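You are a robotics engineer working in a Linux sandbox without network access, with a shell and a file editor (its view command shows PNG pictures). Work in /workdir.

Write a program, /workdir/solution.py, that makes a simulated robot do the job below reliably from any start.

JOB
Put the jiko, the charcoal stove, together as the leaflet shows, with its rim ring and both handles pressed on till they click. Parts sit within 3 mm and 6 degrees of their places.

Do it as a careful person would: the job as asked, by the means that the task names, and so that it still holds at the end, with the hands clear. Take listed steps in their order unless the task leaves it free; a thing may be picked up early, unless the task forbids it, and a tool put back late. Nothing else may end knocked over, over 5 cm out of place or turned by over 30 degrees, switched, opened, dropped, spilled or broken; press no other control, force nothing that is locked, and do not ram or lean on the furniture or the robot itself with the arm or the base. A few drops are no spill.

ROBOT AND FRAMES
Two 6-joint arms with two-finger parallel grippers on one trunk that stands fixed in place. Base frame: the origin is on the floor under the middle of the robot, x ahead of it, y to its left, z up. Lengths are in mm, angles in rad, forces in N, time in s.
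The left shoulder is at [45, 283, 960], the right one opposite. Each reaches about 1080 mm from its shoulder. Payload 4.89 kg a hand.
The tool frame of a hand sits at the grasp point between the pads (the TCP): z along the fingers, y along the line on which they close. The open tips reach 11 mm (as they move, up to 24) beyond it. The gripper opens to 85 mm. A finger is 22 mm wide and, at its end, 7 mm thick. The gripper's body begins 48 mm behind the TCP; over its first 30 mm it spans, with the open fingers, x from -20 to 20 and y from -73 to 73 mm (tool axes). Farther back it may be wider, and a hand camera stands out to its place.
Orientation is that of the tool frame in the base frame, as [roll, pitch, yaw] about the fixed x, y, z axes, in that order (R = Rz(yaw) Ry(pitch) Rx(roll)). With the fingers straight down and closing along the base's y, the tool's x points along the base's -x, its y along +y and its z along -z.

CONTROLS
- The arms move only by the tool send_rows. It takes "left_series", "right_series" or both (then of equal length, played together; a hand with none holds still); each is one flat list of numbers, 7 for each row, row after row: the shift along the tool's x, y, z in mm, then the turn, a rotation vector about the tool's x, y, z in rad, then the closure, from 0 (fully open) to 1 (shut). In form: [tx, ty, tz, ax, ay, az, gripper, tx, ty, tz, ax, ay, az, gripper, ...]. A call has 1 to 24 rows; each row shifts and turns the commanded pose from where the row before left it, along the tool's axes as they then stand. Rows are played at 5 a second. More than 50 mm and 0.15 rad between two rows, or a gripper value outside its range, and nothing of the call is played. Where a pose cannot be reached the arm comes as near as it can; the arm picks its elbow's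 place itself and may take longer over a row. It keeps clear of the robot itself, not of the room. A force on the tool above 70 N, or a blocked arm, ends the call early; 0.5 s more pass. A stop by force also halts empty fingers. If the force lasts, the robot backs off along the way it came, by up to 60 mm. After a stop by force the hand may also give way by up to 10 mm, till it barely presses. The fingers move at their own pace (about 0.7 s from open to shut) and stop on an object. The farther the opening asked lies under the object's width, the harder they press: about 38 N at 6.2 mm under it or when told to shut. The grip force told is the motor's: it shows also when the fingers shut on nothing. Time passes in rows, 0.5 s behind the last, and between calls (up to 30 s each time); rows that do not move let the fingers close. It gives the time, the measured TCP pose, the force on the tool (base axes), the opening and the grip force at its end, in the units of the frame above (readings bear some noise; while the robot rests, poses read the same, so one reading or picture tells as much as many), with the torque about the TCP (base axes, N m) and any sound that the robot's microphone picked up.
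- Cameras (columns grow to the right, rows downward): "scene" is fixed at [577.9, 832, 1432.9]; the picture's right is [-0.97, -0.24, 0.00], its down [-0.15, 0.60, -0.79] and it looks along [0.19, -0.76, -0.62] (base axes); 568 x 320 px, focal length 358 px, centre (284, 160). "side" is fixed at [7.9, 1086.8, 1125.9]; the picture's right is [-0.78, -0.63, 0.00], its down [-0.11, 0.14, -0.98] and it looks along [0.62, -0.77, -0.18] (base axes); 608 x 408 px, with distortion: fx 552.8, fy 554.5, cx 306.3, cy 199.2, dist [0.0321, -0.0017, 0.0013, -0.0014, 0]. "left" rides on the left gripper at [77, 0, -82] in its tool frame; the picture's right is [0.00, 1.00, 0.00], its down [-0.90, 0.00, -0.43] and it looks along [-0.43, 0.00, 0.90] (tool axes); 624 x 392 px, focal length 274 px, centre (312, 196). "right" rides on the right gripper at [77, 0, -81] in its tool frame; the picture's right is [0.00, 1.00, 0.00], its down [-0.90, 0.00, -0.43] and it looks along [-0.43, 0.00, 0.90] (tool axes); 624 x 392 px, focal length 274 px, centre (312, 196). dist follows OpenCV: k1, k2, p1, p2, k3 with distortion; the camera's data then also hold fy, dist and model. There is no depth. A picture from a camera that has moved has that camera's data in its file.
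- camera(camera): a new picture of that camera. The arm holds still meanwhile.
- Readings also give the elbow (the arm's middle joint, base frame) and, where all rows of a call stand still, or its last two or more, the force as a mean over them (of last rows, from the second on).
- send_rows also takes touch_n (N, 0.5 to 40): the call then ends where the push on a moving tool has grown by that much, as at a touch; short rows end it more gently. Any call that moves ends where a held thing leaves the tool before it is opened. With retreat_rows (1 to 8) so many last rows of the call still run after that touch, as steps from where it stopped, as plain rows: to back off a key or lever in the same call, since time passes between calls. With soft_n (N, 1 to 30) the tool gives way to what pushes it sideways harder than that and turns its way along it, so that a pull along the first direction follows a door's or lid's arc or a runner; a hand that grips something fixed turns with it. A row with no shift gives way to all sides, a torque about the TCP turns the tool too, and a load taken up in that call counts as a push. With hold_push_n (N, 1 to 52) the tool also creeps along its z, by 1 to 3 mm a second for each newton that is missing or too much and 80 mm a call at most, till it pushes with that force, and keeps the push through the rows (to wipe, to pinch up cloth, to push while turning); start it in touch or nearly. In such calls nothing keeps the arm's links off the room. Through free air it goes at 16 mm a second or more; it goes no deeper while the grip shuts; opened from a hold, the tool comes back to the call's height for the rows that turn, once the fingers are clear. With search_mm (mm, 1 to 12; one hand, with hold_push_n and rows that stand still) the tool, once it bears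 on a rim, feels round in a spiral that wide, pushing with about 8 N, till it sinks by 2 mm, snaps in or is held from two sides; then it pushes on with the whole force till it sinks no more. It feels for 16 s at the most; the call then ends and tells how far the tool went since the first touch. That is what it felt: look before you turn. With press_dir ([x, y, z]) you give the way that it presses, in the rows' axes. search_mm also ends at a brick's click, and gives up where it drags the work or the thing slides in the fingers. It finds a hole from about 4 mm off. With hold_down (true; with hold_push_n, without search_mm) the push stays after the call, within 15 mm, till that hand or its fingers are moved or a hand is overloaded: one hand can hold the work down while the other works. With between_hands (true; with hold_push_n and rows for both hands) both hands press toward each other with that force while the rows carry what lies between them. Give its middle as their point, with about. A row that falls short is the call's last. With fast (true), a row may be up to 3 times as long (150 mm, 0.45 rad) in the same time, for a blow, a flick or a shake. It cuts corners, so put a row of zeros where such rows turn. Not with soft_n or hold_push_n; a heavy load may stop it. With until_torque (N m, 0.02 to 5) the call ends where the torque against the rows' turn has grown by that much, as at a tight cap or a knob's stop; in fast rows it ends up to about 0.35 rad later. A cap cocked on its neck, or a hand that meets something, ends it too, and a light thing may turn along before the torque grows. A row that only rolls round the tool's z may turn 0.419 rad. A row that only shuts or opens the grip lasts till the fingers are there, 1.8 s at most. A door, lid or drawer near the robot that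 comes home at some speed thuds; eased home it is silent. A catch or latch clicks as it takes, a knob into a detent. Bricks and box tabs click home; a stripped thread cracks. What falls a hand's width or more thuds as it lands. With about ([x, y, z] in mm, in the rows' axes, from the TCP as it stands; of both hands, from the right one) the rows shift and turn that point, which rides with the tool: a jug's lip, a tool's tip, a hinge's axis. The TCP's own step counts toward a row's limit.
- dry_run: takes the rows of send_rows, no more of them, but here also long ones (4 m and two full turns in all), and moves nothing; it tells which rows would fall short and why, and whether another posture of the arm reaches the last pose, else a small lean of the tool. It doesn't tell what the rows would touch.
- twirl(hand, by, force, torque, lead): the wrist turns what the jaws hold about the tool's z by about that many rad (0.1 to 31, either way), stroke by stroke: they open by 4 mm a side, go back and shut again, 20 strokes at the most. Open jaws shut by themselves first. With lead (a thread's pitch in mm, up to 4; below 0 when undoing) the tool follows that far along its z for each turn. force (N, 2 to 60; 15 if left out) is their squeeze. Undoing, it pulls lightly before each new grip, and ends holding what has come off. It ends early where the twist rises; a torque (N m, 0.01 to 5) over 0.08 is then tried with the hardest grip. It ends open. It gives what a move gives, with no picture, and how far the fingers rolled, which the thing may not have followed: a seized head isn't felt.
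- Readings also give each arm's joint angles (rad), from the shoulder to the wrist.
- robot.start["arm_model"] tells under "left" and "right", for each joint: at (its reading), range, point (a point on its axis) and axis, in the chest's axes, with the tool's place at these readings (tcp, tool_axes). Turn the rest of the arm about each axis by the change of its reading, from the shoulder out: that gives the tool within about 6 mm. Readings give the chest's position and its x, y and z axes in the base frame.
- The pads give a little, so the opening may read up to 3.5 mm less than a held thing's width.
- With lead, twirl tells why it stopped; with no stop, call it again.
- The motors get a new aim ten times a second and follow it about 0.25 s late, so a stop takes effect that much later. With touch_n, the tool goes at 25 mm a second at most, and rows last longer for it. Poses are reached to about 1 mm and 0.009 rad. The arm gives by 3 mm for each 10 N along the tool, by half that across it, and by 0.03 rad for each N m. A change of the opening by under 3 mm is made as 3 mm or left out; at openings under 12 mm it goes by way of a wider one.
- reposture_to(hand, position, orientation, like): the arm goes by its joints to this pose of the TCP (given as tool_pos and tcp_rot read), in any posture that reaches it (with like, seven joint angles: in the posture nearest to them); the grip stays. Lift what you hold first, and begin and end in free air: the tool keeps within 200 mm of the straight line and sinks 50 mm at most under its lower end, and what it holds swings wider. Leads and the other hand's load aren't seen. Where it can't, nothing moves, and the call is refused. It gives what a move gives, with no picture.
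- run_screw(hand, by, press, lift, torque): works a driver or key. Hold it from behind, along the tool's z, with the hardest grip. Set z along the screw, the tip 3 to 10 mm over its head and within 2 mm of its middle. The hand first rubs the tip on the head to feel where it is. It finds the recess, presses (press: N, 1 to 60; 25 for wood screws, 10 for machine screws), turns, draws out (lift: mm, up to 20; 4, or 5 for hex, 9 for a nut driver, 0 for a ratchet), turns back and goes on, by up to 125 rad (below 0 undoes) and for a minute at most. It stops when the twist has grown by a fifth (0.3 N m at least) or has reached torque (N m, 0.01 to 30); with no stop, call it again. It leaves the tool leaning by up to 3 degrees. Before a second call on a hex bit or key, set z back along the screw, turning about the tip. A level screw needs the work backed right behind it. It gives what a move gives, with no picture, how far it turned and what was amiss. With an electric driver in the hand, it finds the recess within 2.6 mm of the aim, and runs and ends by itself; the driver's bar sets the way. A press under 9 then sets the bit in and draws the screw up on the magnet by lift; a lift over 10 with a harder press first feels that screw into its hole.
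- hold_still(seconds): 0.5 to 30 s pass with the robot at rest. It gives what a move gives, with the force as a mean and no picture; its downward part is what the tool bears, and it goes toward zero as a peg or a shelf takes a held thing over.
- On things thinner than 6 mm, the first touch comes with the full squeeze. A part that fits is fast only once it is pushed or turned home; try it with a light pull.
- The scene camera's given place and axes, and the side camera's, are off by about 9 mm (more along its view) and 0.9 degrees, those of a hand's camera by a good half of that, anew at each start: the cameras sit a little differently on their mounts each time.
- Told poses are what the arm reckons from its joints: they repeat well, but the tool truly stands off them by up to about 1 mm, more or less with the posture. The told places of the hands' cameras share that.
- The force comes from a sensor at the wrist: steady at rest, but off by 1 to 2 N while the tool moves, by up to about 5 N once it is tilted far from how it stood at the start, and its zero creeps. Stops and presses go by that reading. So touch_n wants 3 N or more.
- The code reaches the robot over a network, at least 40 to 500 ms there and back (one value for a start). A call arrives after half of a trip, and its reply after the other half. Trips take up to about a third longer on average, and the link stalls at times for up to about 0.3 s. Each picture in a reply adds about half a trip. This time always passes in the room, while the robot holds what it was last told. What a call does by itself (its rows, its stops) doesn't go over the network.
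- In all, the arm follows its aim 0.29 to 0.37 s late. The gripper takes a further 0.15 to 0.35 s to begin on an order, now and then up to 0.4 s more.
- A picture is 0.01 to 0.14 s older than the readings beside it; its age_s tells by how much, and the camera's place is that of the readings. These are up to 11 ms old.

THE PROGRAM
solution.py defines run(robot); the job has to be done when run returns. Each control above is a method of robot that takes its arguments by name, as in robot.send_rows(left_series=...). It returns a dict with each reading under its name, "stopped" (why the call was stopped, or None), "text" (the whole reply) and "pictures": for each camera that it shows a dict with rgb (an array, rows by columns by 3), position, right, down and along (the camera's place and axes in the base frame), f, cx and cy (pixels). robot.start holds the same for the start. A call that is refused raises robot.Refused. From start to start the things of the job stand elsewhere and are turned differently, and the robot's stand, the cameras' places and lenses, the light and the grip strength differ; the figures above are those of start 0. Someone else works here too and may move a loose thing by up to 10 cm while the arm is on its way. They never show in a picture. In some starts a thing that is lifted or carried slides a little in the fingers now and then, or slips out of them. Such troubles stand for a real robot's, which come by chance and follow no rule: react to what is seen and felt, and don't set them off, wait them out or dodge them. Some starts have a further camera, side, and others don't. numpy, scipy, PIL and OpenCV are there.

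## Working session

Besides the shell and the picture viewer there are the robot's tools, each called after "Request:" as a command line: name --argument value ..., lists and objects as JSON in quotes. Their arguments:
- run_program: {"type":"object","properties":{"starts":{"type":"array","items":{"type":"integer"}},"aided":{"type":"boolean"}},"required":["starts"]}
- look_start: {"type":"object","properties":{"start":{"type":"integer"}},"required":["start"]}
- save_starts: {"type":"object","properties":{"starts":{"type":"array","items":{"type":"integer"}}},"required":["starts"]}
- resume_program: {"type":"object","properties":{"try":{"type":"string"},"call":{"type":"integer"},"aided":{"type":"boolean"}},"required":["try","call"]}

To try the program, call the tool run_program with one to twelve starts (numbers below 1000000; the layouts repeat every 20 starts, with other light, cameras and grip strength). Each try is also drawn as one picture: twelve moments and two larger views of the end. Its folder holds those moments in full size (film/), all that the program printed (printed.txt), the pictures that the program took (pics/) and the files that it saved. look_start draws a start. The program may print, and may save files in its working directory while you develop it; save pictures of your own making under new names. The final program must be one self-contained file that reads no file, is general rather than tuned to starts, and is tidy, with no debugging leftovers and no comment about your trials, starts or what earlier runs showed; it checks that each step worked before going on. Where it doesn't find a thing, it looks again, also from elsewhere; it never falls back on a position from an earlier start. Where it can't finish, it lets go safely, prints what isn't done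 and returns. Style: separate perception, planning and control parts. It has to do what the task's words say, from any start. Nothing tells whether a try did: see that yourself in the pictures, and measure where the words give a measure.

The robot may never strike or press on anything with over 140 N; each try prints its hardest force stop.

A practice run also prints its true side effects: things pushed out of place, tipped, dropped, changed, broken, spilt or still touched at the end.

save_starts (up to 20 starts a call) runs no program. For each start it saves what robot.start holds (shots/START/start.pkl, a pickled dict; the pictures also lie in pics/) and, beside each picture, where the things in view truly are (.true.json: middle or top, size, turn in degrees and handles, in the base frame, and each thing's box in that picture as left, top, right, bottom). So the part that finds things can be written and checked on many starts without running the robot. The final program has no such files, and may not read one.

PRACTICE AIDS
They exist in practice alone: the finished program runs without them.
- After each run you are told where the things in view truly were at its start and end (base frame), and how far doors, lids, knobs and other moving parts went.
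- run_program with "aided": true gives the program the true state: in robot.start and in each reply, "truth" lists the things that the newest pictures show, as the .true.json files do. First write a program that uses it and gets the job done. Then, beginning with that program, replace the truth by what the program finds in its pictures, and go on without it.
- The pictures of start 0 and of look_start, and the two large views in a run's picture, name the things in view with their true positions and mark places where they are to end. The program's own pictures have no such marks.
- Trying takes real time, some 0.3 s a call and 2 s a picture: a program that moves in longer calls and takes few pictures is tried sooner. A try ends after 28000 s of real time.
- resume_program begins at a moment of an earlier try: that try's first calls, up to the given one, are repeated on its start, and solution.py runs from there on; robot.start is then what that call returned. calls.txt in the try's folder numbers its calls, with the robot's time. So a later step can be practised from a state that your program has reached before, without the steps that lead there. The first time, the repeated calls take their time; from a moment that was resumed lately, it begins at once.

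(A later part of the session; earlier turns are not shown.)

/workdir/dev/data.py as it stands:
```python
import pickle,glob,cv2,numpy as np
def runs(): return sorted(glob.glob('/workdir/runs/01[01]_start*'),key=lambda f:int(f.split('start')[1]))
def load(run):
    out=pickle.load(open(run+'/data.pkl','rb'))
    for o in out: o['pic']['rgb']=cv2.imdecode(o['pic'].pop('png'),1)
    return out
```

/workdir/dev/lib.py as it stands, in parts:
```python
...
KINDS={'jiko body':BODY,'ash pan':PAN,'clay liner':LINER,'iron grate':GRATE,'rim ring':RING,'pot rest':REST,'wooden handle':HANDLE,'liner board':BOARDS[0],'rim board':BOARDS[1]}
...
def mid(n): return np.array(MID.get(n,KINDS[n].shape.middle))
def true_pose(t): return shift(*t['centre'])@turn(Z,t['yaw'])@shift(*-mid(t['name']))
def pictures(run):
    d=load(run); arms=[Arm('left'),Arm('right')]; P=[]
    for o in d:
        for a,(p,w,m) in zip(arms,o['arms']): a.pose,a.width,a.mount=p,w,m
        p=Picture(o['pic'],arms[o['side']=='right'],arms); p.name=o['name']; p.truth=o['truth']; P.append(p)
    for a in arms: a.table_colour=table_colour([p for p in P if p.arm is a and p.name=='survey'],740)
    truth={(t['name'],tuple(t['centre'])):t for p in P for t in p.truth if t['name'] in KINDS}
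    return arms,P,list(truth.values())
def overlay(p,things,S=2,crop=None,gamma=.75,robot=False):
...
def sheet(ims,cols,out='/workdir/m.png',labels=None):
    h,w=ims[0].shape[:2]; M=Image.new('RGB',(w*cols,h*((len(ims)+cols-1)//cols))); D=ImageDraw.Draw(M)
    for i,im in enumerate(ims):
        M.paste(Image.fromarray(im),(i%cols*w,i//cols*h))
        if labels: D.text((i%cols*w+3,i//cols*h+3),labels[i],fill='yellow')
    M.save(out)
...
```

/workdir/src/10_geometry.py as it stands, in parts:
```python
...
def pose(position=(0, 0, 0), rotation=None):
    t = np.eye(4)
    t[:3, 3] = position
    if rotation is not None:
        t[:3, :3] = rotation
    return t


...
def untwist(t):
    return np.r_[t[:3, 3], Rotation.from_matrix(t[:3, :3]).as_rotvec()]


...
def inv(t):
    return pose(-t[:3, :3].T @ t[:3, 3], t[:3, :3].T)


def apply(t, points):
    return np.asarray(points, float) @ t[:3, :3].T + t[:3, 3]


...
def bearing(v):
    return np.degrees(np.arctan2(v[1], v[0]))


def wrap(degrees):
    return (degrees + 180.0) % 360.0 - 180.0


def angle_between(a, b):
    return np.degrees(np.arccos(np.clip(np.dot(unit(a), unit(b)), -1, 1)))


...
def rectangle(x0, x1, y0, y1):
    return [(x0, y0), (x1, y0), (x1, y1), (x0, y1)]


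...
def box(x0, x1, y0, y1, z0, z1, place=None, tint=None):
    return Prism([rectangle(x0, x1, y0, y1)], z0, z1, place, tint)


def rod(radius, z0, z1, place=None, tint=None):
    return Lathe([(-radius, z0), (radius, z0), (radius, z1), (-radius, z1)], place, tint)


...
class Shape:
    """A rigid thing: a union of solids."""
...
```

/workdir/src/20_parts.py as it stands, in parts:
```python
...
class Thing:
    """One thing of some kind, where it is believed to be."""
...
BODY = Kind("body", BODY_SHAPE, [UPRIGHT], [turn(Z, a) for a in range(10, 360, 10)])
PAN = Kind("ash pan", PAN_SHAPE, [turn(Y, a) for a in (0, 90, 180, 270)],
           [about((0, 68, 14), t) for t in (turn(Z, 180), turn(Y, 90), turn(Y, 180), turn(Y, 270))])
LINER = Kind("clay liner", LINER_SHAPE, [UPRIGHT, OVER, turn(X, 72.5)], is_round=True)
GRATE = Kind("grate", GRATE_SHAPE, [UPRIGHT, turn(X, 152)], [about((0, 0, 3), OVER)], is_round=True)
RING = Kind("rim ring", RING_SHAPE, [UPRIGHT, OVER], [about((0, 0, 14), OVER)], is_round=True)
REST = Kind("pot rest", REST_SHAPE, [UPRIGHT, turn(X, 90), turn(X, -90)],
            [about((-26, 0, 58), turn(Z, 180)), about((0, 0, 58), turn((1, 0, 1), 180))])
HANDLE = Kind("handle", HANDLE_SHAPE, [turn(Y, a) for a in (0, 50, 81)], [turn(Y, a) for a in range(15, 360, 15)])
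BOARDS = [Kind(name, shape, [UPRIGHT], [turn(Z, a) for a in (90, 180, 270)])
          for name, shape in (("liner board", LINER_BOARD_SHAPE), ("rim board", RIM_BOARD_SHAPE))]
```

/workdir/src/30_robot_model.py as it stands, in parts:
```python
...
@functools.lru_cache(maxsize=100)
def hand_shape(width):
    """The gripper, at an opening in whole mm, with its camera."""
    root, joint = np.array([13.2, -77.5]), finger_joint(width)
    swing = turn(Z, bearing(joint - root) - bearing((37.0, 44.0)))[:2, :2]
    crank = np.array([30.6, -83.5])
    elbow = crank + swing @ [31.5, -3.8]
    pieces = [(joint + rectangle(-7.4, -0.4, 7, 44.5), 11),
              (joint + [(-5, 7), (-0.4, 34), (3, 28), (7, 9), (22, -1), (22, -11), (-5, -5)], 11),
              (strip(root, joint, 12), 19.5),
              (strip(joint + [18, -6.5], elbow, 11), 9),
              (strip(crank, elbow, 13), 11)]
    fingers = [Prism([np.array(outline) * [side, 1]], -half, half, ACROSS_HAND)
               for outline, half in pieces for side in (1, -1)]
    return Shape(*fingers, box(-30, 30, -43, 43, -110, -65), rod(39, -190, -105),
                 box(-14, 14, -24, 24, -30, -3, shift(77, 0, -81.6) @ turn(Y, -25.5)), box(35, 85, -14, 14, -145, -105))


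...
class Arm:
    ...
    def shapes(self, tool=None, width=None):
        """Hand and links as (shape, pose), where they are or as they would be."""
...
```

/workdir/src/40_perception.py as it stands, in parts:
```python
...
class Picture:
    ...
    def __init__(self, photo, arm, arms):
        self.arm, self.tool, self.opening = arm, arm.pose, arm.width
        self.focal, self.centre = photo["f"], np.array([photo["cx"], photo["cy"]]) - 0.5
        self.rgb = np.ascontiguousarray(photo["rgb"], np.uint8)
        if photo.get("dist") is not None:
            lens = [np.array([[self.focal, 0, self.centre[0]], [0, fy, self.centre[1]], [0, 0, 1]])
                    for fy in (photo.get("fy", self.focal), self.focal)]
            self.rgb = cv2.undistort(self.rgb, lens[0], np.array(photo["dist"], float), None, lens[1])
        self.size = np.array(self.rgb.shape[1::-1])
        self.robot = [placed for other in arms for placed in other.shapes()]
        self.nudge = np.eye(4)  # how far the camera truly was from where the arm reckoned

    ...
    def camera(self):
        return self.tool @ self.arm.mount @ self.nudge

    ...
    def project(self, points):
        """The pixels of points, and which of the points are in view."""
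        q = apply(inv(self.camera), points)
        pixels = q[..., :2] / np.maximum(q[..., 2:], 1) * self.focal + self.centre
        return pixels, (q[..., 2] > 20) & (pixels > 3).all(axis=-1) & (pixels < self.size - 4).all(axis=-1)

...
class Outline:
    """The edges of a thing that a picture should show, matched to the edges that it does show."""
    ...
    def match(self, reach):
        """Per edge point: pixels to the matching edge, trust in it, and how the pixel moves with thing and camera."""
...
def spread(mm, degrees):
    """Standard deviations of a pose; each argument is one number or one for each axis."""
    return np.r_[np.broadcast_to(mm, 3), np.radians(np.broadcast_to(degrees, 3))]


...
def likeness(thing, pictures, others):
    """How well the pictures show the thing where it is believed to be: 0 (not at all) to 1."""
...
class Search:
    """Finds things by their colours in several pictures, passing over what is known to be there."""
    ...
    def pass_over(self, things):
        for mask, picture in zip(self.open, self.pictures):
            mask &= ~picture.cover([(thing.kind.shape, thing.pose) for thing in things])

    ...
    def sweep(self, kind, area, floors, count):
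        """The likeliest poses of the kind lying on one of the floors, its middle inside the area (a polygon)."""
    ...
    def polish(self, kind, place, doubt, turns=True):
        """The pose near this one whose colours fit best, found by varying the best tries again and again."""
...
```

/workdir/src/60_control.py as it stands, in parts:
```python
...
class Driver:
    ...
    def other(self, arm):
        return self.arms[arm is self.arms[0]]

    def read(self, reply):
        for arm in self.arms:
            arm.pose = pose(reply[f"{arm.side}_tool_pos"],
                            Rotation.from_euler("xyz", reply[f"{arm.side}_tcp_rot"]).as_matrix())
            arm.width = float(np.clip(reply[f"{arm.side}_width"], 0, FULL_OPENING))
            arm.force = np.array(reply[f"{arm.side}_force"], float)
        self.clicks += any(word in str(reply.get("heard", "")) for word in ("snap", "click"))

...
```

```bash
cd /workdir; cat > dev/t2.py <<'E'
exec(open('/workdir/dev/lib.py').read())
NAME={v:k for k,v in KINDS.items()}
def err(th,T):
    n=NAME[th.kind]; c=apply(th.pose,mid(n)); ts=[t for t in T if t['name']==n]
    if not ts: return 'none'
    t=min(ts,key=lambda t:np.linalg.norm(c-t['centre']))
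    tilt=angle_between(th.pose[:3,2],Z)
    return f"{c-t['centre']} yaw {wrap(bearing(th.pose[:3,0])-t['yaw']) if not th.kind.is_round else 0:.0f} tilt {tilt:.0f}/{t['tilt']}"
if __name__=='__main__':
  for k in map(int,sys.argv[1:]):
    r=runs()[k]; arms,P,T=pictures(r); S=[p for p in P if p.name=='survey']; print(r)
    t0=time.process_time(); se=Search(S,[],740.); known=[]; print('init',time.process_time()-t0)
    area=np.array(rectangle(580,1010,-680,620),float)
    for kind,n,floors in((BOARDS[0],2,[740]),(BODY,1,[740]),(LINER,1,[745]),(RING,1,[745]),(GRATE,1,[745]),(PAN,1,[745]),(REST,3,[745]),(HANDLE,2,[745])):
        t0=time.process_time(); c=[]
        for place in se.sweep(kind,area,floors,n+2):
            t1=time.process_time()
            th=Thing(kind,se.polish(kind,place,spread(6,8))); t2=time.process_time()
            ps=[p for p in S if p.project(th.middle)[1]]
            e0=err(th,T)
            fit({th:spread(5,5)},ps,known,shake={p:spread(3,.3) for p in ps}); t3=time.process_time()
            l=likeness(th,ps,known); c.append((l[0]+l[1],th))
            print(f'  {kind.name:12s} {e0:45s} -> {err(th,T):45s} edge {l[0]:.2f} col {l[1]:.2f}  t {t1-t0:.1f} {t2-t1:.1f} {t3-t2:.1f} {time.process_time()-t3:.1f}'); t0=time.process_time()
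        c.sort(key=lambda x:-x[0]); new=[t for _,t in c[:n]]; known+=new
        if kind not in BOARDS: se.pass_over(new)
E
timeout 550 python dev/t2.py 0
```

```text
/workdir/runs/010_start2
init 0.107376429
  liner board  [  8.35 637.39   6.19] yaw 177 tilt 2/0       -> [  5.47 636.55   2.51] yaw 177 tilt 1/0       edge 0.41 col 0.81  t 0.2 0.3 0.1 0.0
  liner board  [-121.94  649.44    3.23] yaw 55 tilt 2/0     -> [-121.49  650.45    2.98] yaw 54 tilt 5/0     edge 0.07 col 0.54  t 0.0 0.3 0.1 0.0
  liner board  [-22.81 525.98  16.78] yaw 44 tilt 4/0        -> [-21.51 526.73  12.42] yaw 45 tilt 4/0        edge 0.11 col 0.48  t 0.0 0.3 0.1 0.0
  liner board  [-178.19   12.56   14.71] yaw -11 tilt 4/0    -> [-183.08   11.33   12.44] yaw -7 tilt 1/0     edge 0.24 col 0.46  t 0.0 0.3 0.1 0.0
  body         [ 3.09 -2.19 -1.04] yaw -1 tilt 1/0           -> [ 3.78  0.91 -1.94] yaw 0 tilt 0/0            edge 0.86 col 0.93  t 0.2 0.3 0.4 0.1
  body         [67.52 42.18  5.72] yaw -39 tilt 9/0          -> [64.87 42.68  8.86] yaw -38 tilt 9/0          edge 0.21 col 0.54  t 0.0 0.3 0.3 0.1
  body         [ 64.08 -52.92  15.28] yaw -82 tilt 17/0      -> [ 61.27 -52.37  17.92] yaw -83 tilt 18/0      edge 0.23 col 0.47  t 0.0 0.3 0.3 0.1
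  clay liner   [-3.5   1.85 -0.77] yaw 0 tilt 5/0            -> [ 1.3   0.56 -2.61] yaw 0 tilt 0/0            edge 0.87 col 0.99  t 0.2 0.3 0.1 0.0
  clay liner   [ 25.17 -24.99  -0.78] yaw 0 tilt 172/0       -> [ 21.26 -22.47   1.3 ] yaw 0 tilt 176/0       edge 0.23 col 0.73  t 0.0 0.3 0.1 0.0
  clay liner   [-14.7  -37.01  33.  ] yaw 0 tilt 56/0        -> [-10.7  -37.84  30.43] yaw 0 tilt 53/0        edge 0.21 col 0.65  t 0.0 0.3 0.1 0.0
  rim ring     [10.92  2.74  1.92] yaw 0 tilt 1/0            -> [ 8.29 -0.55  4.03] yaw 0 tilt 0/0            edge 0.75 col 0.78  t 0.0 0.3 0.1 0.0
  rim ring     [-252.64  290.91   17.67] yaw 0 tilt 22/0     -> [-250.86  291.07   16.28] yaw 0 tilt 17/0     edge 0.08 col 0.79  t 0.0 0.3 0.0 0.0
  rim ring     [ -224.44 -1007.05     3.25] yaw 0 tilt 6/0   -> [ -222.01 -1006.32     3.37] yaw 0 tilt 5/0   edge 0.15 col 0.63  t 0.0 0.3 0.0 0.0
  grate        [ 2.62 -0.58 -5.33] yaw 0 tilt 2/0            -> [ 1.31 -2.3  -3.73] yaw 0 tilt 2/0            edge 0.81 col 0.93  t 0.1 0.3 0.1 0.0
  grate        [268.92 -77.12  18.76] yaw 0 tilt 20/0        -> [272.79 -82.64  16.9 ] yaw 0 tilt 12/0        edge 0.36 col 0.09  t 0.0 0.3 0.1 0.0
  grate        [ -4.23  -2.6  -11.61] yaw 0 tilt 156/0       -> [ -4.45  -3.78 -12.42] yaw 0 tilt 159/0       edge 0.40 col 0.83  t 0.0 0.3 0.0 0.0
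  ash pan      [ 182.24 1077.56   10.31] yaw 128 tilt 83/0   -> [ 184.94 1071.     11.01] yaw 179 tilt 68/0   edge 0.53 col 0.97  t 0.2 0.3 0.1 0.0
  ash pan      [-274.31  233.19   -3.03] yaw 93 tilt 117/0   -> [-269.24  234.53   -0.07] yaw 130 tilt 92/0   edge 0.35 col 0.92  t 0.0 0.3 0.0 0.0
  ash pan      [-274.72  230.9     1.76] yaw 97 tilt 117/0   -> [-269.32  231.82    4.84] yaw 152 tilt 92/0   edge 0.34 col 0.90  t 0.0 0.3 0.0 0.0
  pot rest     [ 274.63 -541.38  -32.37] yaw -136 tilt 90/1  -> [ 280.71 -539.36  -32.74] yaw -136 tilt 91/1  edge 0.61 col 0.63  t 0.6 0.3 0.0 0.0
  pot rest     [ 282.91 -521.16  -31.75] yaw 107 tilt 99/1   -> [ 283.16 -521.36  -30.53] yaw 107 tilt 102/1  edge 0.48 col 0.42  t 0.0 0.3 0.1 0.0
  pot rest     [ 189.6  -160.7   -31.97] yaw -46 tilt 81/1   -> [ 189.3  -159.12  -33.64] yaw -47 tilt 82/1   edge 0.43 col 0.09  t 0.0 0.3 0.1 0.0
  pot rest     [ -34.34 -436.4   -27.49] yaw -41 tilt 93/1   -> [ -34.58 -434.98  -25.45] yaw -40 tilt 92/1   edge 0.34 col 0.96  t 0.0 0.3 0.1 0.0
  pot rest     [269.23 251.08  -6.96] yaw 134 tilt 13/1      -> [269.41 250.25  -7.22] yaw 135 tilt 14/1      edge 0.29 col 0.19  t 0.0 0.3 0.0 0.0
  handle       [ 1.35 -2.39 -2.97] yaw -6 tilt 83/82         -> [ 1.68 -1.18 -5.26] yaw -14 tilt 85/82        edge 0.88 col 0.95  t 0.5 0.3 0.0 0.0
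  handle       [15.96 44.57 14.36] yaw -47 tilt 119/71       -> [18.4  43.91 14.4 ] yaw -43 tilt 122/71       edge 0.31 col 0.73  t 0.0 0.3 0.1 0.0
  handle       [-1.97  1.94  2.49] yaw -10 tilt 65/71        -> [-0.17  1.07  1.58] yaw -4 tilt 69/71         edge 0.72 col 0.81  t 0.0 0.3 0.1 0.0
  handle       [ 210.89 1116.7    13.91] yaw -49 tilt 47/82  -> [ 212.12 1116.17   15.16] yaw -50 tilt 49/82  edge 0.17 col 0.44  t 0.0 0.3 0.0 0.0
```

```bash
cd /workdir; cat > dev/t3.py <<'E'
exec(open('/workdir/dev/t2.py').read().split("if __name__")[0])
out={}
for k in map(int,sys.argv[1:]):
    r=runs()[k]; arms,P,T=pictures(r)
    if '115' in r: continue
    things=[Thing(KINDS[t['name']],true_pose(t)) for t in T if t['tilt']<3]
    big=[t for t in things if t.kind in (BODY,LINER,RING,GRATE,*BOARDS)]
    P=[p for p in P if p.name!='hand']
    m0=[a.mount.copy() for a in arms]; t0=time.process_time()
    fit({t:spread(3,1) for t in big},P,things,reaches=(10,7,5,3,2,1.5,1.5),mounts=arms)
    print(r,f'{time.process_time()-t0:.1f}s')
    for a,m in zip(arms,m0): d=untwist(inv(m)@a.mount); print('  ',a.side,'dpos(tool)',a.mount[:3,3]-m[:3,3],'rot',np.degrees(d[3:]))
    for t in big: print('  ',t.kind.name,err(t,T),np.array(likeness(t,P,things)), 'z0',t.pose[2,3].round(1))
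    N=np.array([untwist(p.nudge) for p in P]); print('  nudge rms',N[:,:3].std(0),np.degrees(N[:,3:].std(0)))
    out[r]=([a.mount for a in arms],[(t.kind.name,t.pose) for t in things])
pickle.dump(out,open(f'/workdir/dev/cal{sys.argv[1]}.pkl','wb'))
E
(timeout 570 python dev/t3.py 0 1 2 3 4 5 6 7 > /tmp/a.txt &  timeout 570 python dev/t3.py 8 9 10 11 13 14 15 > /tmp/b.txt; wait); head -44 /tmp/a.txt; grep -h -E "body|nudge" /tmp/a.txt /tmp/b.txt
```

```text
/workdir/runs/010_start2 4.2s
   left dpos(tool) [5.86 0.48 2.97] rot [ 0.22  0.08 -0.27]
   right dpos(tool) [ 0.78 -1.14 -3.64] rot [-0.15  0.15  0.37]
   body [-0.16  0.06 -0.04] yaw 0 tilt 0/0 [0.83 0.91] z0 740.0
   clay liner [-0.1  -0.44  0.06] yaw 0 tilt 0/0 [0.64 0.98] z0 748.6
   grate [-1.06 -1.23 -0.84] yaw 0 tilt 1/0 [0.92 0.93] z0 748.2
   rim ring [0.21 0.32 0.62] yaw 0 tilt 0/0 [0.89 0.78] z0 749.6
   liner board [-0.48 -0.84  0.25] yaw 0 tilt 0/0 [0.81 0.83] z0 739.8
   rim board [-0.22  0.7   0.09] yaw -0 tilt 0/0 [0.89 0.97] z0 739.6
  nudge rms [0.18 0.23 0.17] [0.03 0.03 0.02]
/workdir/runs/010_start10 4.1s
   left dpos(tool) [-3.08  4.13 -2.95] rot [-0.52  0.14 -0.05]
   right dpos(tool) [-9.06  0.23  4.82] rot [-0.04 -0.82 -0.56]
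   body [-0.1   0.39  0.15] yaw 0 tilt 0/0 [0.92 0.94] z0 740.1
   clay liner [0.44 0.19 0.84] yaw 0 tilt 0/0 [0.88 0.98] z0 749.3
   grate [-0.95  0.13 -0.59] yaw 0 tilt 1/0 [0.88 0.94] z0 748.4
   rim ring [-0.93  1.35  0.3 ] yaw 0 tilt 0/0 [0.91 0.69] z0 749.3
   rim board [-1.03  1.55  0.41] yaw 1 tilt 0/0 [0.95 0.98] z0 739.9
   liner board [ 0.29 -0.15  0.8 ] yaw 0 tilt 0/0 [0.8  0.86] z0 740.3
  nudge rms [0.33 0.44 0.29] [0.05 0.04 0.04]
/workdir/runs/010_start13 3.5s
   left dpos(tool) [ 4.78  4.82 -1.57] rot [-0.23  0.14 -0.13]
   right dpos(tool) [-0.08  0.06 -0.04] rot [-0. -0. -0.]
   body [ 1.39  0.7  -2.49] yaw -0 tilt 0/0 [0.29 0.86] z0 737.5
   clay liner [ 0.58  0.99 -0.68] yaw 0 tilt 0/0 [0.21 0.93] z0 747.8
   rim ring [-0.18 -0.17 -0.69] yaw 0 tilt 1/0 [0.26 0.52] z0 748.3
   rim board [ 0.6   1.72 -0.76] yaw 0 tilt 0/0 [0.24 0.94] z0 738.7
   liner board [ 0.43 -0.4  -1.32] yaw -0 tilt 0/0 [0.3  0.81] z0 738.2
  nudge rms [0.04 0.02 0.08] [0.   0.01 0.  ]
/workdir/runs/010_start14 4.3s
   left dpos(tool) [ 1.32 -0.84 -0.85] rot [ 0.17 -0.08 -0.25]
   right dpos(tool) [-1.98 -4.83  3.09] rot [-0.14  0.09  0.08]
   body [ 0.69  0.52 -0.44] yaw -0 tilt 0/0 [0.61 0.9 ] z0 739.6
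   clay liner [0.34 0.1  0.44] yaw 0 tilt 0/0 [0.74 0.97] z0 748.9
   grate [ 0.79 -0.11 -2.15] yaw 0 tilt 1/0 [0.8  0.88] z0 746.9
   rim ring [-0.6  -0.75  2.14] yaw 0 tilt 0/0 [0.33 0.68] z0 751.1
   rim board [0.   3.3  0.14] yaw -0 tilt 1/0 [0.54 0.92] z0 739.6
   liner board [ 0.02 -0.1   0.57] yaw -0 tilt 0/0 [0.73 0.82] z0 740.1
  nudge rms [0.26 0.25 0.29] [0.04 0.04 0.04]
/workdir/runs/011_start103 4.3s
   left dpos(tool) [3.52 4.09 1.2 ] rot [ 0.01  0.04 -0.72]
   right dpos(tool) [ 1.95  0.42 -1.36] rot [0.24 0.14 0.13]
   body [ 1.49  0.2  -1.03] yaw -0 tilt 0/0 [0.62 0.9 ] z0 739.0
   clay liner [ 1.28 -0.43 -0.33] yaw 0 tilt 0/0 [0.57 0.97] z0 748.2
   body [-0.16  0.06 -0.04] yaw 0 tilt 0/0 [0.83 0.91] z0 740.0
  nudge rms [0.18 0.23 0.17] [0.03 0.03 0.02]
   body [-0.1   0.39  0.15] yaw 0 tilt 0/0 [0.92 0.94] z0 740.1
  nudge rms [0.33 0.44 0.29] [0.05 0.04 0.04]
   body [ 1.39  0.7  -2.49] yaw -0 tilt 0/0 [0.29 0.86] z0 737.5
  nudge rms [0.04 0.02 0.08] [0.   0.01 0.  ]
   body [ 0.69  0.52 -0.44] yaw -0 tilt 0/0 [0.61 0.9 ] z0 739.6
  nudge rms [0.26 0.25 0.29] [0.04 0.04 0.04]
   body [ 1.49  0.2  -1.03] yaw -0 tilt 0/0 [0.62 0.9 ] z0 739.0
  nudge rms [0.29 0.33 0.49] [0.04 0.06 0.05]
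   body [0.48 0.45 0.56] yaw -0 tilt 0/0 [0.91 0.93] z0 740.6
  nudge rms [0.09 0.08 0.17] [0.02 0.03 0.02]
   body [0.33 1.53 0.73] yaw 0 tilt 0/0 [0.91 0.92] z0 740.7
  nudge rms [0.43 0.3  0.28] [0.04 0.04 0.03]
   body [-0.02  0.54 -0.3 ] yaw 0 tilt 0/0 [0.9  0.93] z0 739.7
  nudge rms [0.23 0.18 0.18] [0.03 0.04 0.03]
   body [0.01 0.   0.  ] yaw -0 tilt 0/0 [0.31 0.85] z0 740.0
  nudge rms [0.01 0.01 0.  ] [0. 0. 0.]
   body [ 0.08  0.31 -0.96] yaw -0 tilt 1/0 [0.43 0.89] z0 739.1
  nudge rms [0.48 0.23 0.3 ] [0.04 0.06 0.06]
   body [ 0.38  0.46 -0.07] yaw 0 tilt 0/0 [0.64 0.87] z0 739.9
  nudge rms [0.13 0.15 0.13] [0.03 0.02 0.02]
   body [1.14 0.7  0.01] yaw 0 tilt 0/0 [0.49 0.86] z0 740.0
  nudge rms [0.07 0.04 0.07] [0.01 0.02 0.02]
   body [0.2  0.21 0.92] yaw -0 tilt 0/0 [0.91 0.93] z0 740.9
  nudge rms [0.28 0.18 0.29] [0.04 0.04 0.05]
   body [0.57 0.05 0.32] yaw -0 tilt 0/0 [0.91 0.93] z0 740.3
  nudge rms [0.24 0.14 0.28] [0.03 0.03 0.04]
   body [-0.69  0.57 -0.71] yaw -0 tilt 0/0 [0.58 0.9 ] z0 739.3
  nudge rms [0.07 0.06 0.13] [0.01 0.01 0.01]
```

```bash
cd /workdir; cat > dev/t4.py <<'E'
exec(open('/workdir/dev/lib.py').read())
ims=[];lab=[]
for k in (2,8,9,12):
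    r=runs()[k]; arms,P,T=pictures(r)
    things=[Thing(KINDS[t['name']],true_pose(t)) for t in T if t['tilt']<3]
    b=[t for t in things if t.kind is BODY][0]
    for i in (3,7):
        p=P[i]; o=Outline(p,b,things); off,tr=o.match(3)[:2]
        print(r,p.arm.side,len(off),np.percentile(tr,[10,50,90]),np.percentile(abs(off),[10,50,90]),p.rgb.mean(), {k:v for k,v in load(r)[i]['pic'].items() if k not in('rgb','position','right','down','along')})
        ims.append(cv2.resize(p.rgb[40:300,150:470],None,fx=1.5,fy=1.5,interpolation=cv2.INTER_CUBIC)); lab.append(r[-8:]+p.arm.side)
sheet(ims,4,labels=lab)
E
python dev/t4.py
```

```text
/workdir/runs/010_start13 left 650 [0.  0.8 1. ] [0.24 1.24 2.75] 89.43134184763649 {'f': 273.8, 'cx': 312.0, 'cy': 196.0, 'age_s': 0.037}
/workdir/runs/010_start13 right 825 [0.   0.4  0.98] [0.28 1.42 2.6 ] 86.75868191828013 {'f': 273.8, 'cx': 312.0, 'cy': 196.0, 'age_s': 0.048}
/workdir/runs/011_start107 left 551 [0.   0.62 0.99] [0.3  1.18 2.53] 109.99625250741322 {'f': 273.8, 'cx': 312.0, 'cy': 196.0, 'age_s': 0.046}
/workdir/runs/011_start107 right 824 [0.   0.29 0.93] [0.18 1.03 2.36] 86.99392769928484 {'f': 273.8, 'cx': 312.0, 'cy': 196.0, 'age_s': 0.024}
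/workdir/runs/011_start108 left 593 [0.   0.41 0.99] [0.19 1.1  2.5 ] 107.36033299537763 {'f': 273.8, 'cx': 312.0, 'cy': 196.0, 'age_s': 0.022}
/workdir/runs/011_start108 right 704 [0.   0.4  0.98] [0.2  1.16 2.47] 103.8338443550497 {'f': 273.8, 'cx': 312.0, 'cy': 196.0, 'age_s': 0.05}
/workdir/runs/011_start115 left 497 [0.4  0.82 1.  ] [0.22 1.02 2.03] 92.91106995682888 {'f': 273.8, 'cx': 312.0, 'cy': 196.0, 'age_s': 0.031}
/workdir/runs/011_start115 right 629 [0.   0.42 0.98] [0.38 1.41 2.6 ] 88.54891227324264 {'f': 273.8, 'cx': 312.0, 'cy': 196.0, 'age_s': 0.048}
```

View /workdir/m.png

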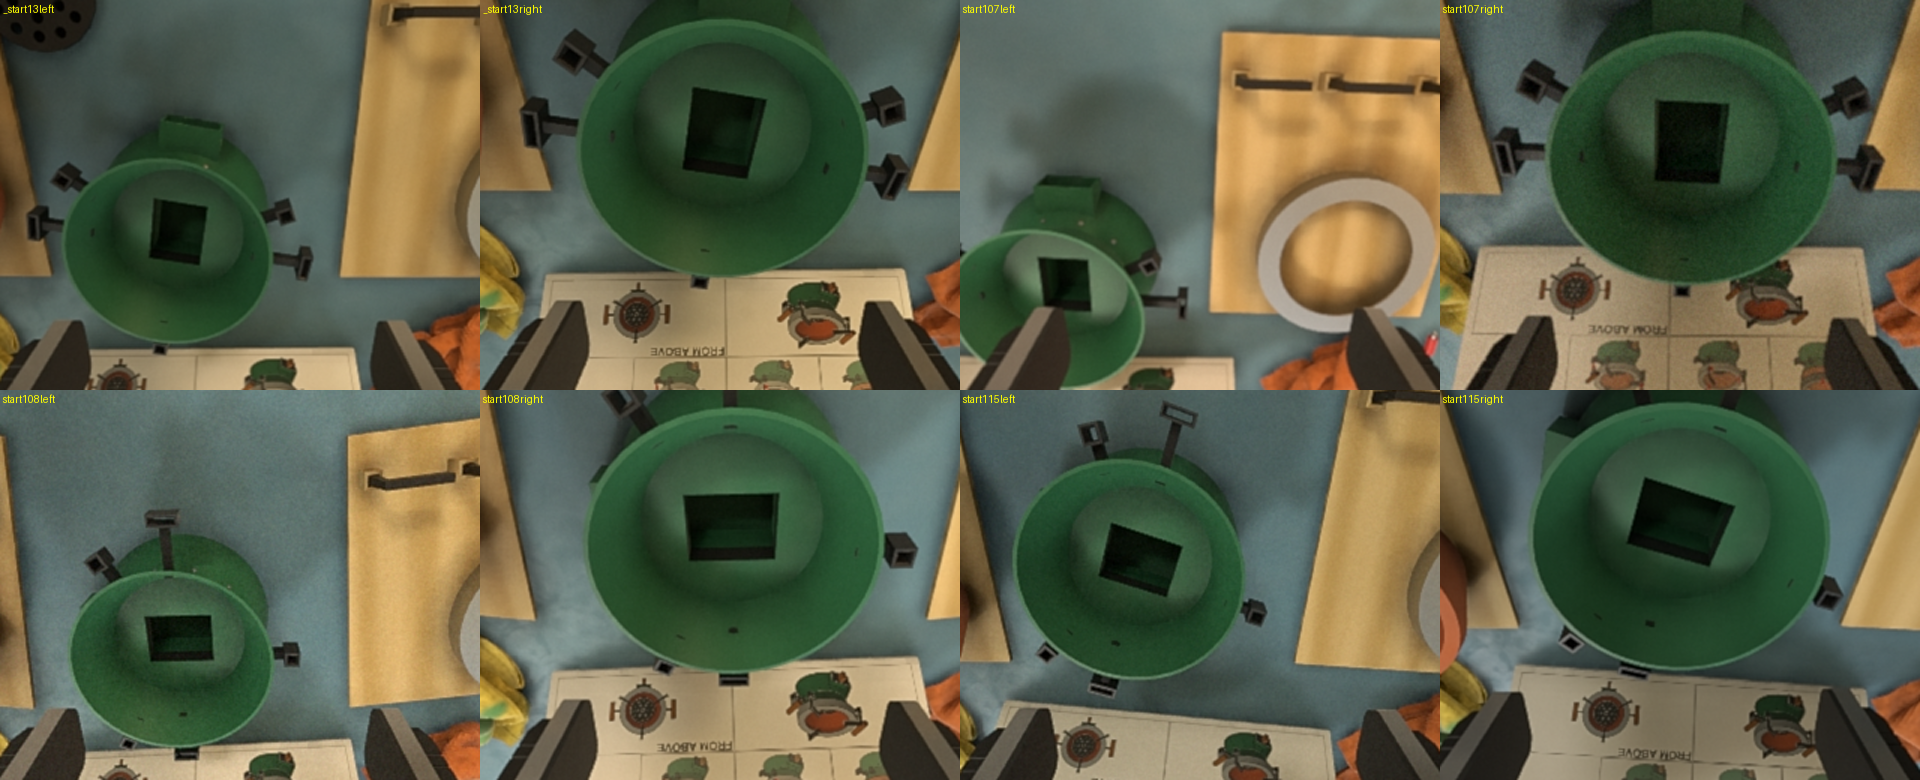

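```bash
cd /workdir; cat > dev/t5.py <<'E'
exec(open('/workdir/dev/lib.py').read())
r=runs()[8]; arms,P,T=pictures(r)
things=[Thing(KINDS[t['name']],true_pose(t)) for t in T if t['tilt']<3]
big=[t for t in things if t.kind in (BODY,LINER,RING,GRATE,*BOARDS)]
for p in P:
  for b in big:
    o=Outline(p,b,things)
    if len(o.points)>3:
        off,tr,a,c=o.match(7)
        if abs(off).max()>12 or tr.max()>1.01 or tr.min()<0 or abs(c).max()>3000 or not np.isfinite(c).all(): print(p.name,p.arm.side,b.kind.name,len(off),abs(off).max(),tr.min(),tr.max(),abs(a).max(),abs(c).max())
P=[p for p in P if p.name!='hand']
for re in((7,),(7,),(5,),(3,)):
    m=[a.mount.copy() for a in arms]
    fit({t:spread(3,1) for t in big},P,things,reaches=re,mounts=arms); print([untwist(inv(x)@a.mount) for x,a in zip(m,arms)])
sheet([overlay(p,things,1) for p in P[:12]],3,labels=[p.name for p in P])
E
python dev/t5.py
```

```text
[array([-1.72, -2.27, -3.57,  0.  ,  0.  , -0.  ]), array([-1.55, -4.44, -4.72, -0.  ,  0.  , -0.01])]
[array([0., 0., 0., 0., 0., 0.]), array([0., 0., 0., 0., 0., 0.])]
[array([0., 0., 0., 0., 0., 0.]), array([0., 0., 0., 0., 0., 0.])]
[array([0., 0., 0., 0., 0., 0.]), array([0., 0., 0., 0., 0., 0.])]
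```

```bash
cd /workdir; cat > dev/t5.py <<'E'
exec(open('/workdir/dev/lib.py').read())
r=runs()[8]; arms,P,T=pictures(r)
things=[Thing(KINDS[t['name']],true_pose(t)) for t in T if t['tilt']<3]
big=[t for t in things if t.kind in (BODY,LINER,RING,GRATE,*BOARDS)]
P=[p for p in P if p.name!='hand']
sol=np.linalg.solve
def spy(M,v):
    s=sol(M,v); print('diag max',M.diagonal().max(),'vec',abs(v).max(),'step',abs(s).max()); return s
np.linalg.solve=spy
for re in((7,),(7,)):
    m=[a.mount.copy() for a in arms]
    fit({t:spread(3,1) for t in big},P,things,reaches=re,mounts=arms); print([untwist(inv(x)@a.mount) for x,a in zip(m,arms)])
    for p in P[:4]:
        o=Outline(p,big[0],things); off,tr,a,c=o.match(7); print(len(off),np.percentile(off,[10,50,90]),tr.mean())
E
python dev/t5.py
```

```text
diag max 505868113.5585011 vec 1109059.58898474 step 5.809344019391765
diag max 538474515.6382583 vec 2093893.55248958 step 5.735748340466801
diag max 510365473.768939 vec 2137019.8846749654 step 5.60129287207648
diag max 493869052.68174005 vec 2116819.548405754 step 5.501801955186327
diag max 483158634.9477623 vec 2107423.0950391744 step 5.469942694729341
diag max 487864561.7103733 vec 2131389.068574633 step 5.477355577660878
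[array([-1.72, -2.27, -3.57,  0.  ,  0.  , -0.  ]), array([-1.55, -4.44, -4.72, -0.  ,  0.  , -0.01])]Traceback (most recent call last):
  File "/workdir/dev/t5.py", line 14, in <module>
    o=Outline(p,big[0],things); off,tr,a,c=o.match(7); print(len(off),np.percentile(off,[10,50,90]),tr.mean())
                                           ~~~~~~~^^^
  File "<string>", line 126, in match
  File "<string>", line 126, in <genexpr>
cv2.error: OpenCV(4.12.0) /io/opencv/modules/imgproc/src/imgwarp.cpp:1703: error: (-215:Assertion failed) !_map1.empty() in function 'remap'
```

```bash
cd /workdir; python - <<'E'
import re
p='src/40_perception.py'; s=open(p).read()
s=s.replace("""        self.robot = [placed for other in arms for placed in other.shapes()]
""","""        self.robot = [(fingers_shape(round(arm.width)), arm.pose)]
        self.robot += [placed for other in arms if other is not arm for placed in other.shapes()]
""")
open(p,'w').write(s)
p='src/30_robot_model.py'; s=open(p).read()
s=s.replace('''def hand_shape(width):
    """The gripper, at an opening in whole mm, with its camera."""
''','''def fingers_shape(width):
    """The fingers and the gripper's body at an opening in whole mm."""
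''')
s=s.replace('''    return Shape(*fingers, box(-30, 30, -43, 43, -110, -65), rod(39, -190, -105),
                 box(-14''','''    return Shape(*fingers, box(-30, 30, -43, 43, -110, -65))


@functools.lru_cache(maxsize=100)
def hand_shape(width):
    """The whole hand, with its camera."""
    return Shape(*fingers_shape(width).solids, rod(39, -190, -105),
                 box(-14''')
open(p,'w').write(s)
E
(timeout 570 python dev/t3.py 0 1 2 3 4 5 6 7 > /tmp/a.txt &  timeout 570 python dev/t3.py 8 9 10 11 13 14 15 > /tmp/b.txt; wait); for k in body liner\  grate "rim ring" "liner board" "rim board" nudge; do grep -h -E "^ +(clay )?$k" /tmp/a.txt /tmp/b.txt | head -15; done | cut -c1-90 | awk 'NR<=15 || NR%2==0'
```

```text
   body [ 0.05  0.28 -0.04] yaw 0 tilt 0/0 [0.88 0.92] z0 740.0
   body [-0.1   0.39  0.15] yaw 0 tilt 0/0 [0.92 0.94] z0 740.1
   body [ 0.47  0.3  -0.81] yaw -0 tilt 0/0 [0.91 0.94] z0 739.2
   body [ 0.01 -0.38 -0.09] yaw -0 tilt 0/0 [0.87 0.92] z0 739.9
   body [0.9  0.54 0.01] yaw -0 tilt 0/0 [0.91 0.92] z0 740.0
   body [0.88 0.86 1.01] yaw -0 tilt 0/0 [0.92 0.94] z0 741.0
   body [0.33 1.53 0.73] yaw 0 tilt 0/0 [0.91 0.92] z0 740.7
   body [-0.07  0.1  -0.01] yaw 0 tilt 0/0 [0.91 0.93] z0 740.0
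   body [-0.05  0.08 -0.4 ] yaw 0 tilt 0/0 [0.86 0.93] z0 739.6
   body [0.05 0.53 0.23] yaw -0 tilt 0/0 [0.9  0.93] z0 740.2
   body [0.27 0.3  0.15] yaw 0 tilt 0/0 [0.91 0.93] z0 740.2
   body [ 0.9   0.8  -0.11] yaw 0 tilt 0/0 [0.88 0.94] z0 739.9
   body [0.2  0.21 0.92] yaw -0 tilt 0/0 [0.91 0.93] z0 740.9
   body [0.57 0.05 0.32] yaw -0 tilt 0/0 [0.91 0.93] z0 740.3
   body [-0.31  0.38 -0.32] yaw -0 tilt 0/0 [0.91 0.93] z0 739.7
   clay liner [-0.1  -0.16  0.29] yaw 0 tilt 0/0 [0.88 0.98] z0 748.8
   clay liner [0.44 0.19 0.84] yaw 0 tilt 0/0 [0.88 0.98] z0 749.3
   clay liner [-0.18 -0.34 -0.37] yaw 0 tilt 0/0 [0.87 0.99] z0 748.1
   clay liner [-0.01 -0.43  0.51] yaw 0 tilt 0/0 [0.85 0.98] z0 749.0
   clay liner [ 0.03 -0.11  0.59] yaw 0 tilt 0/0 [0.85 0.98] z0 749.1
   clay liner [0.5  0.24 1.43] yaw 0 tilt 0/0 [0.89 0.99] z0 749.9
   clay liner [0.05 0.81 0.84] yaw 0 tilt 0/0 [0.84 0.98] z0 749.3
   clay liner [-0.42  0.4   0.18] yaw 0 tilt 0/0 [0.87 0.99] z0 748.7
   grate [-0.95  0.13 -0.59] yaw 0 tilt 1/0 [0.88 0.94] z0 748.4
   grate [-0.46  0.84 -0.83] yaw 0 tilt 1/0 [0.87 0.89] z0 748.2
   grate [-0.75  0.97 -1.1 ] yaw 0 tilt 1/0 [0.9  0.93] z0 747.9
   grate [-0.83  1.38 -0.62] yaw 0 tilt 1/0 [0.81 0.89] z0 748.4
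   rim ring [0.47 0.55 0.7 ] yaw 0 tilt 0/0 [0.9  0.73] z0 749.7
   rim ring [ 0.04 -0.04  0.14] yaw 0 tilt 0/0 [0.91 0.73] z0 749.1
   rim ring [0.17 0.89 0.58] yaw 0 tilt 0/0 [0.89 0.68] z0 749.6
   rim ring [-0.6   1.18  1.5 ] yaw 0 tilt 0/0 [0.91 0.79] z0 750.5
   rim ring [0.01 0.77 0.6 ] yaw 0 tilt 0/0 [0.93 0.77] z0 749.6
   rim ring [-0.1   0.41  0.64] yaw 0 tilt 0/0 [0.91 0.74] z0 749.6
   rim ring [0.2  0.07 1.35] yaw 0 tilt 0/0 [0.9  0.71] z0 750.3
   rim ring [-0.45  0.56  0.17] yaw 0 tilt 0/0 [0.93 0.75] z0 749.2
   liner board [ 0.29 -0.15  0.8 ] yaw 0 tilt 0/0 [0.8  0.86] z0 740.3
   liner board [-0.16 -0.78  0.59] yaw 0 tilt 0/0 [0.81 0.84] z0 740.1
   liner board [0.18 0.06 1.45] yaw 0 tilt 0/0 [0.8 0.8] z0 741.0
   liner board [-0.13 -0.33  0.31] yaw -0 tilt 0/0 [0.91 0.87] z0 739.8
   liner board [0.31 0.09 0.63] yaw 0 tilt 0/0 [0.9  0.81] z0 740.1
   liner board [-0.08 -0.19  0.44] yaw 0 tilt 0/0 [0.83 0.82] z0 739.9
   liner board [ 0.23 -0.32  0.49] yaw -0 tilt 0/0 [0.79 0.84] z0 740.0
   rim board [0.03 0.91 0.19] yaw -0 tilt 0/0 [0.88 0.97] z0 739.7
   rim board [ 0.31  0.   -0.11] yaw 0 tilt 0/0 [0.91 0.98] z0 739.4
   rim board [0.39 0.35 0.53] yaw 0 tilt 0/0 [0.94 0.96] z0 740.0
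   rim board [-0.65  1.26  1.26] yaw -0 tilt 0/0 [0.94 0.95] z0 740.8
   rim board [-0.37  0.62  0.36] yaw -0 tilt 0/0 [0.92 0.96] z0 739.9
   rim board [-0.26  0.01  0.16] yaw -0 tilt 0/0 [0.93 0.96] z0 739.7
   rim board [-0.16  0.8   1.14] yaw 0 tilt 0/0 [0.96 0.96] z0 740.6
   rim board [-0.84  0.46  0.12] yaw 0 tilt 0/0 [0.95 0.96] z0 739.6
  nudge rms [0.33 0.44 0.29] [0.05 0.04 0.04]
  nudge rms [0.37 0.29 0.25] [0.04 0.04 0.03]
  nudge rms [0.25 0.15 0.22] [0.04 0.05 0.04]
  nudge rms [0.43 0.25 0.25] [0.04 0.05 0.03]
  nudge rms [0.24 0.21 0.27] [0.03 0.05 0.08]
  nudge rms [0.23 0.15 0.23] [0.03 0.04 0.03]
  nudge rms [0.24 0.14 0.28] [0.03 0.03 0.04]
```

```bash
cd /workdir; cat >> dev/lib.py <<'E'
def calibrated(k):
    r=runs()[k]; arms,P,T=pictures(r); C={**pickle.load(open('/workdir/dev/cal0.pkl','rb')),**pickle.load(open('/workdir/dev/cal8.pkl','rb'))}
    for a,m in zip(arms,C[r][0]): a.mount=m
    kinds={k.name:k for k in KINDS.values()}
    return arms,P,T,[Thing(kinds[n],p) for n,p in C[r][1]]
E
cat > dev/t6.py <<'E'
exec(open('/workdir/dev/lib.py').read())
ims=[]
for k in (0,5):
    arms,P,T,things=calibrated(k)
    p=P[0]; im=overlay(p,[],4,robot=True,gamma=.5); ims+=[im[900:,200:1100],im[900:,1400:2300]]
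sheet(ims,2)
E
python dev/t6.py
```

```text
(no output)
```

View /workdir/m.png

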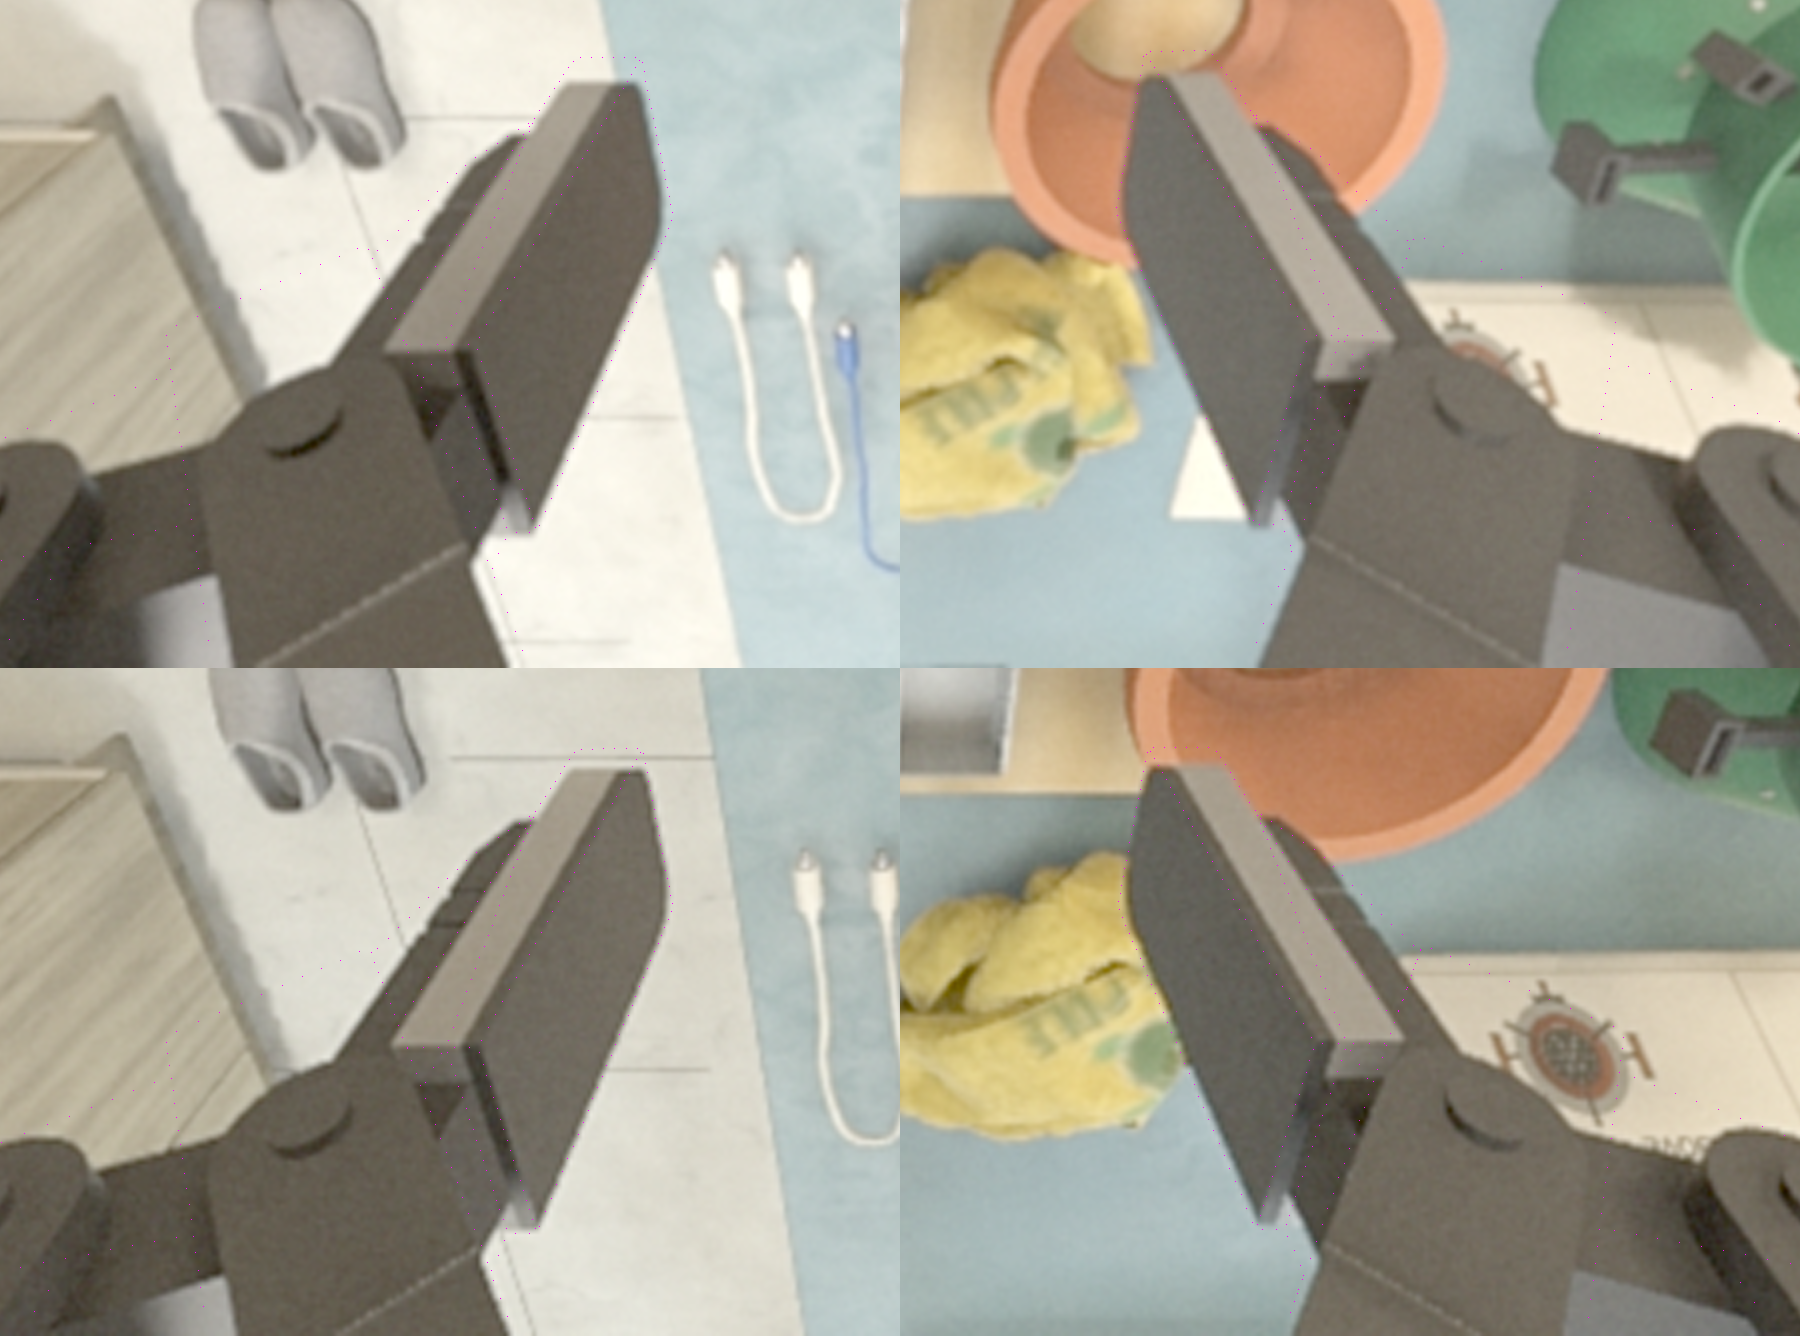

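```bash
cd /workdir; cat > dev/t6.py <<'E'
exec(open('/workdir/dev/lib.py').read())
S=12; acc={}
for k in (0,1,2,3,4,5,6,7,8,9,10,11,13,14,15):
    arms,P,T,things=calibrated(k)
    for p in (P[0],P[1],P[3],P[6]):
        for sg in (1,-1):
            a,b=np.meshgrid(np.arange(-20,20,1/S),np.arange(20,-50,-1/S))
            for nm,pts in(('in',np.stack([a,sg*42.65+0*a,b],-1)),('top',np.stack([11+0*a,sg*(a+55),b],-1))):
                uv=p.project(apply(p.tool,pts))[0]
                im=cv2.remap(p.rgb,np.float32(uv),None,cv2.INTER_LINEAR).astype(np.float32)
                acc.setdefault((nm,sg),[]).append(np.log(im.mean(2)+5).astype(np.float16))
ims=[]
for key,v in acc.items():
    m=np.mean(np.array(v,np.float32),0); m=np.clip((m-3.2)/2.0,0,1)*255; im=np.repeat(m[...,None],3,2).astype(np.uint8).copy()
    for g in range(0,70,5): im[g*S,::3]=(255,0,0) if g%10==0 else (255,255,0)
    for g in range(0,40,5): im[::3,g*S]=(255,0,0) if g%10==0 else (255,255,0)
    ims.append(im)
sheet(ims,4,labels=[str(k) for k in acc])
E
python dev/t6.py
```

```text
(no output)
```

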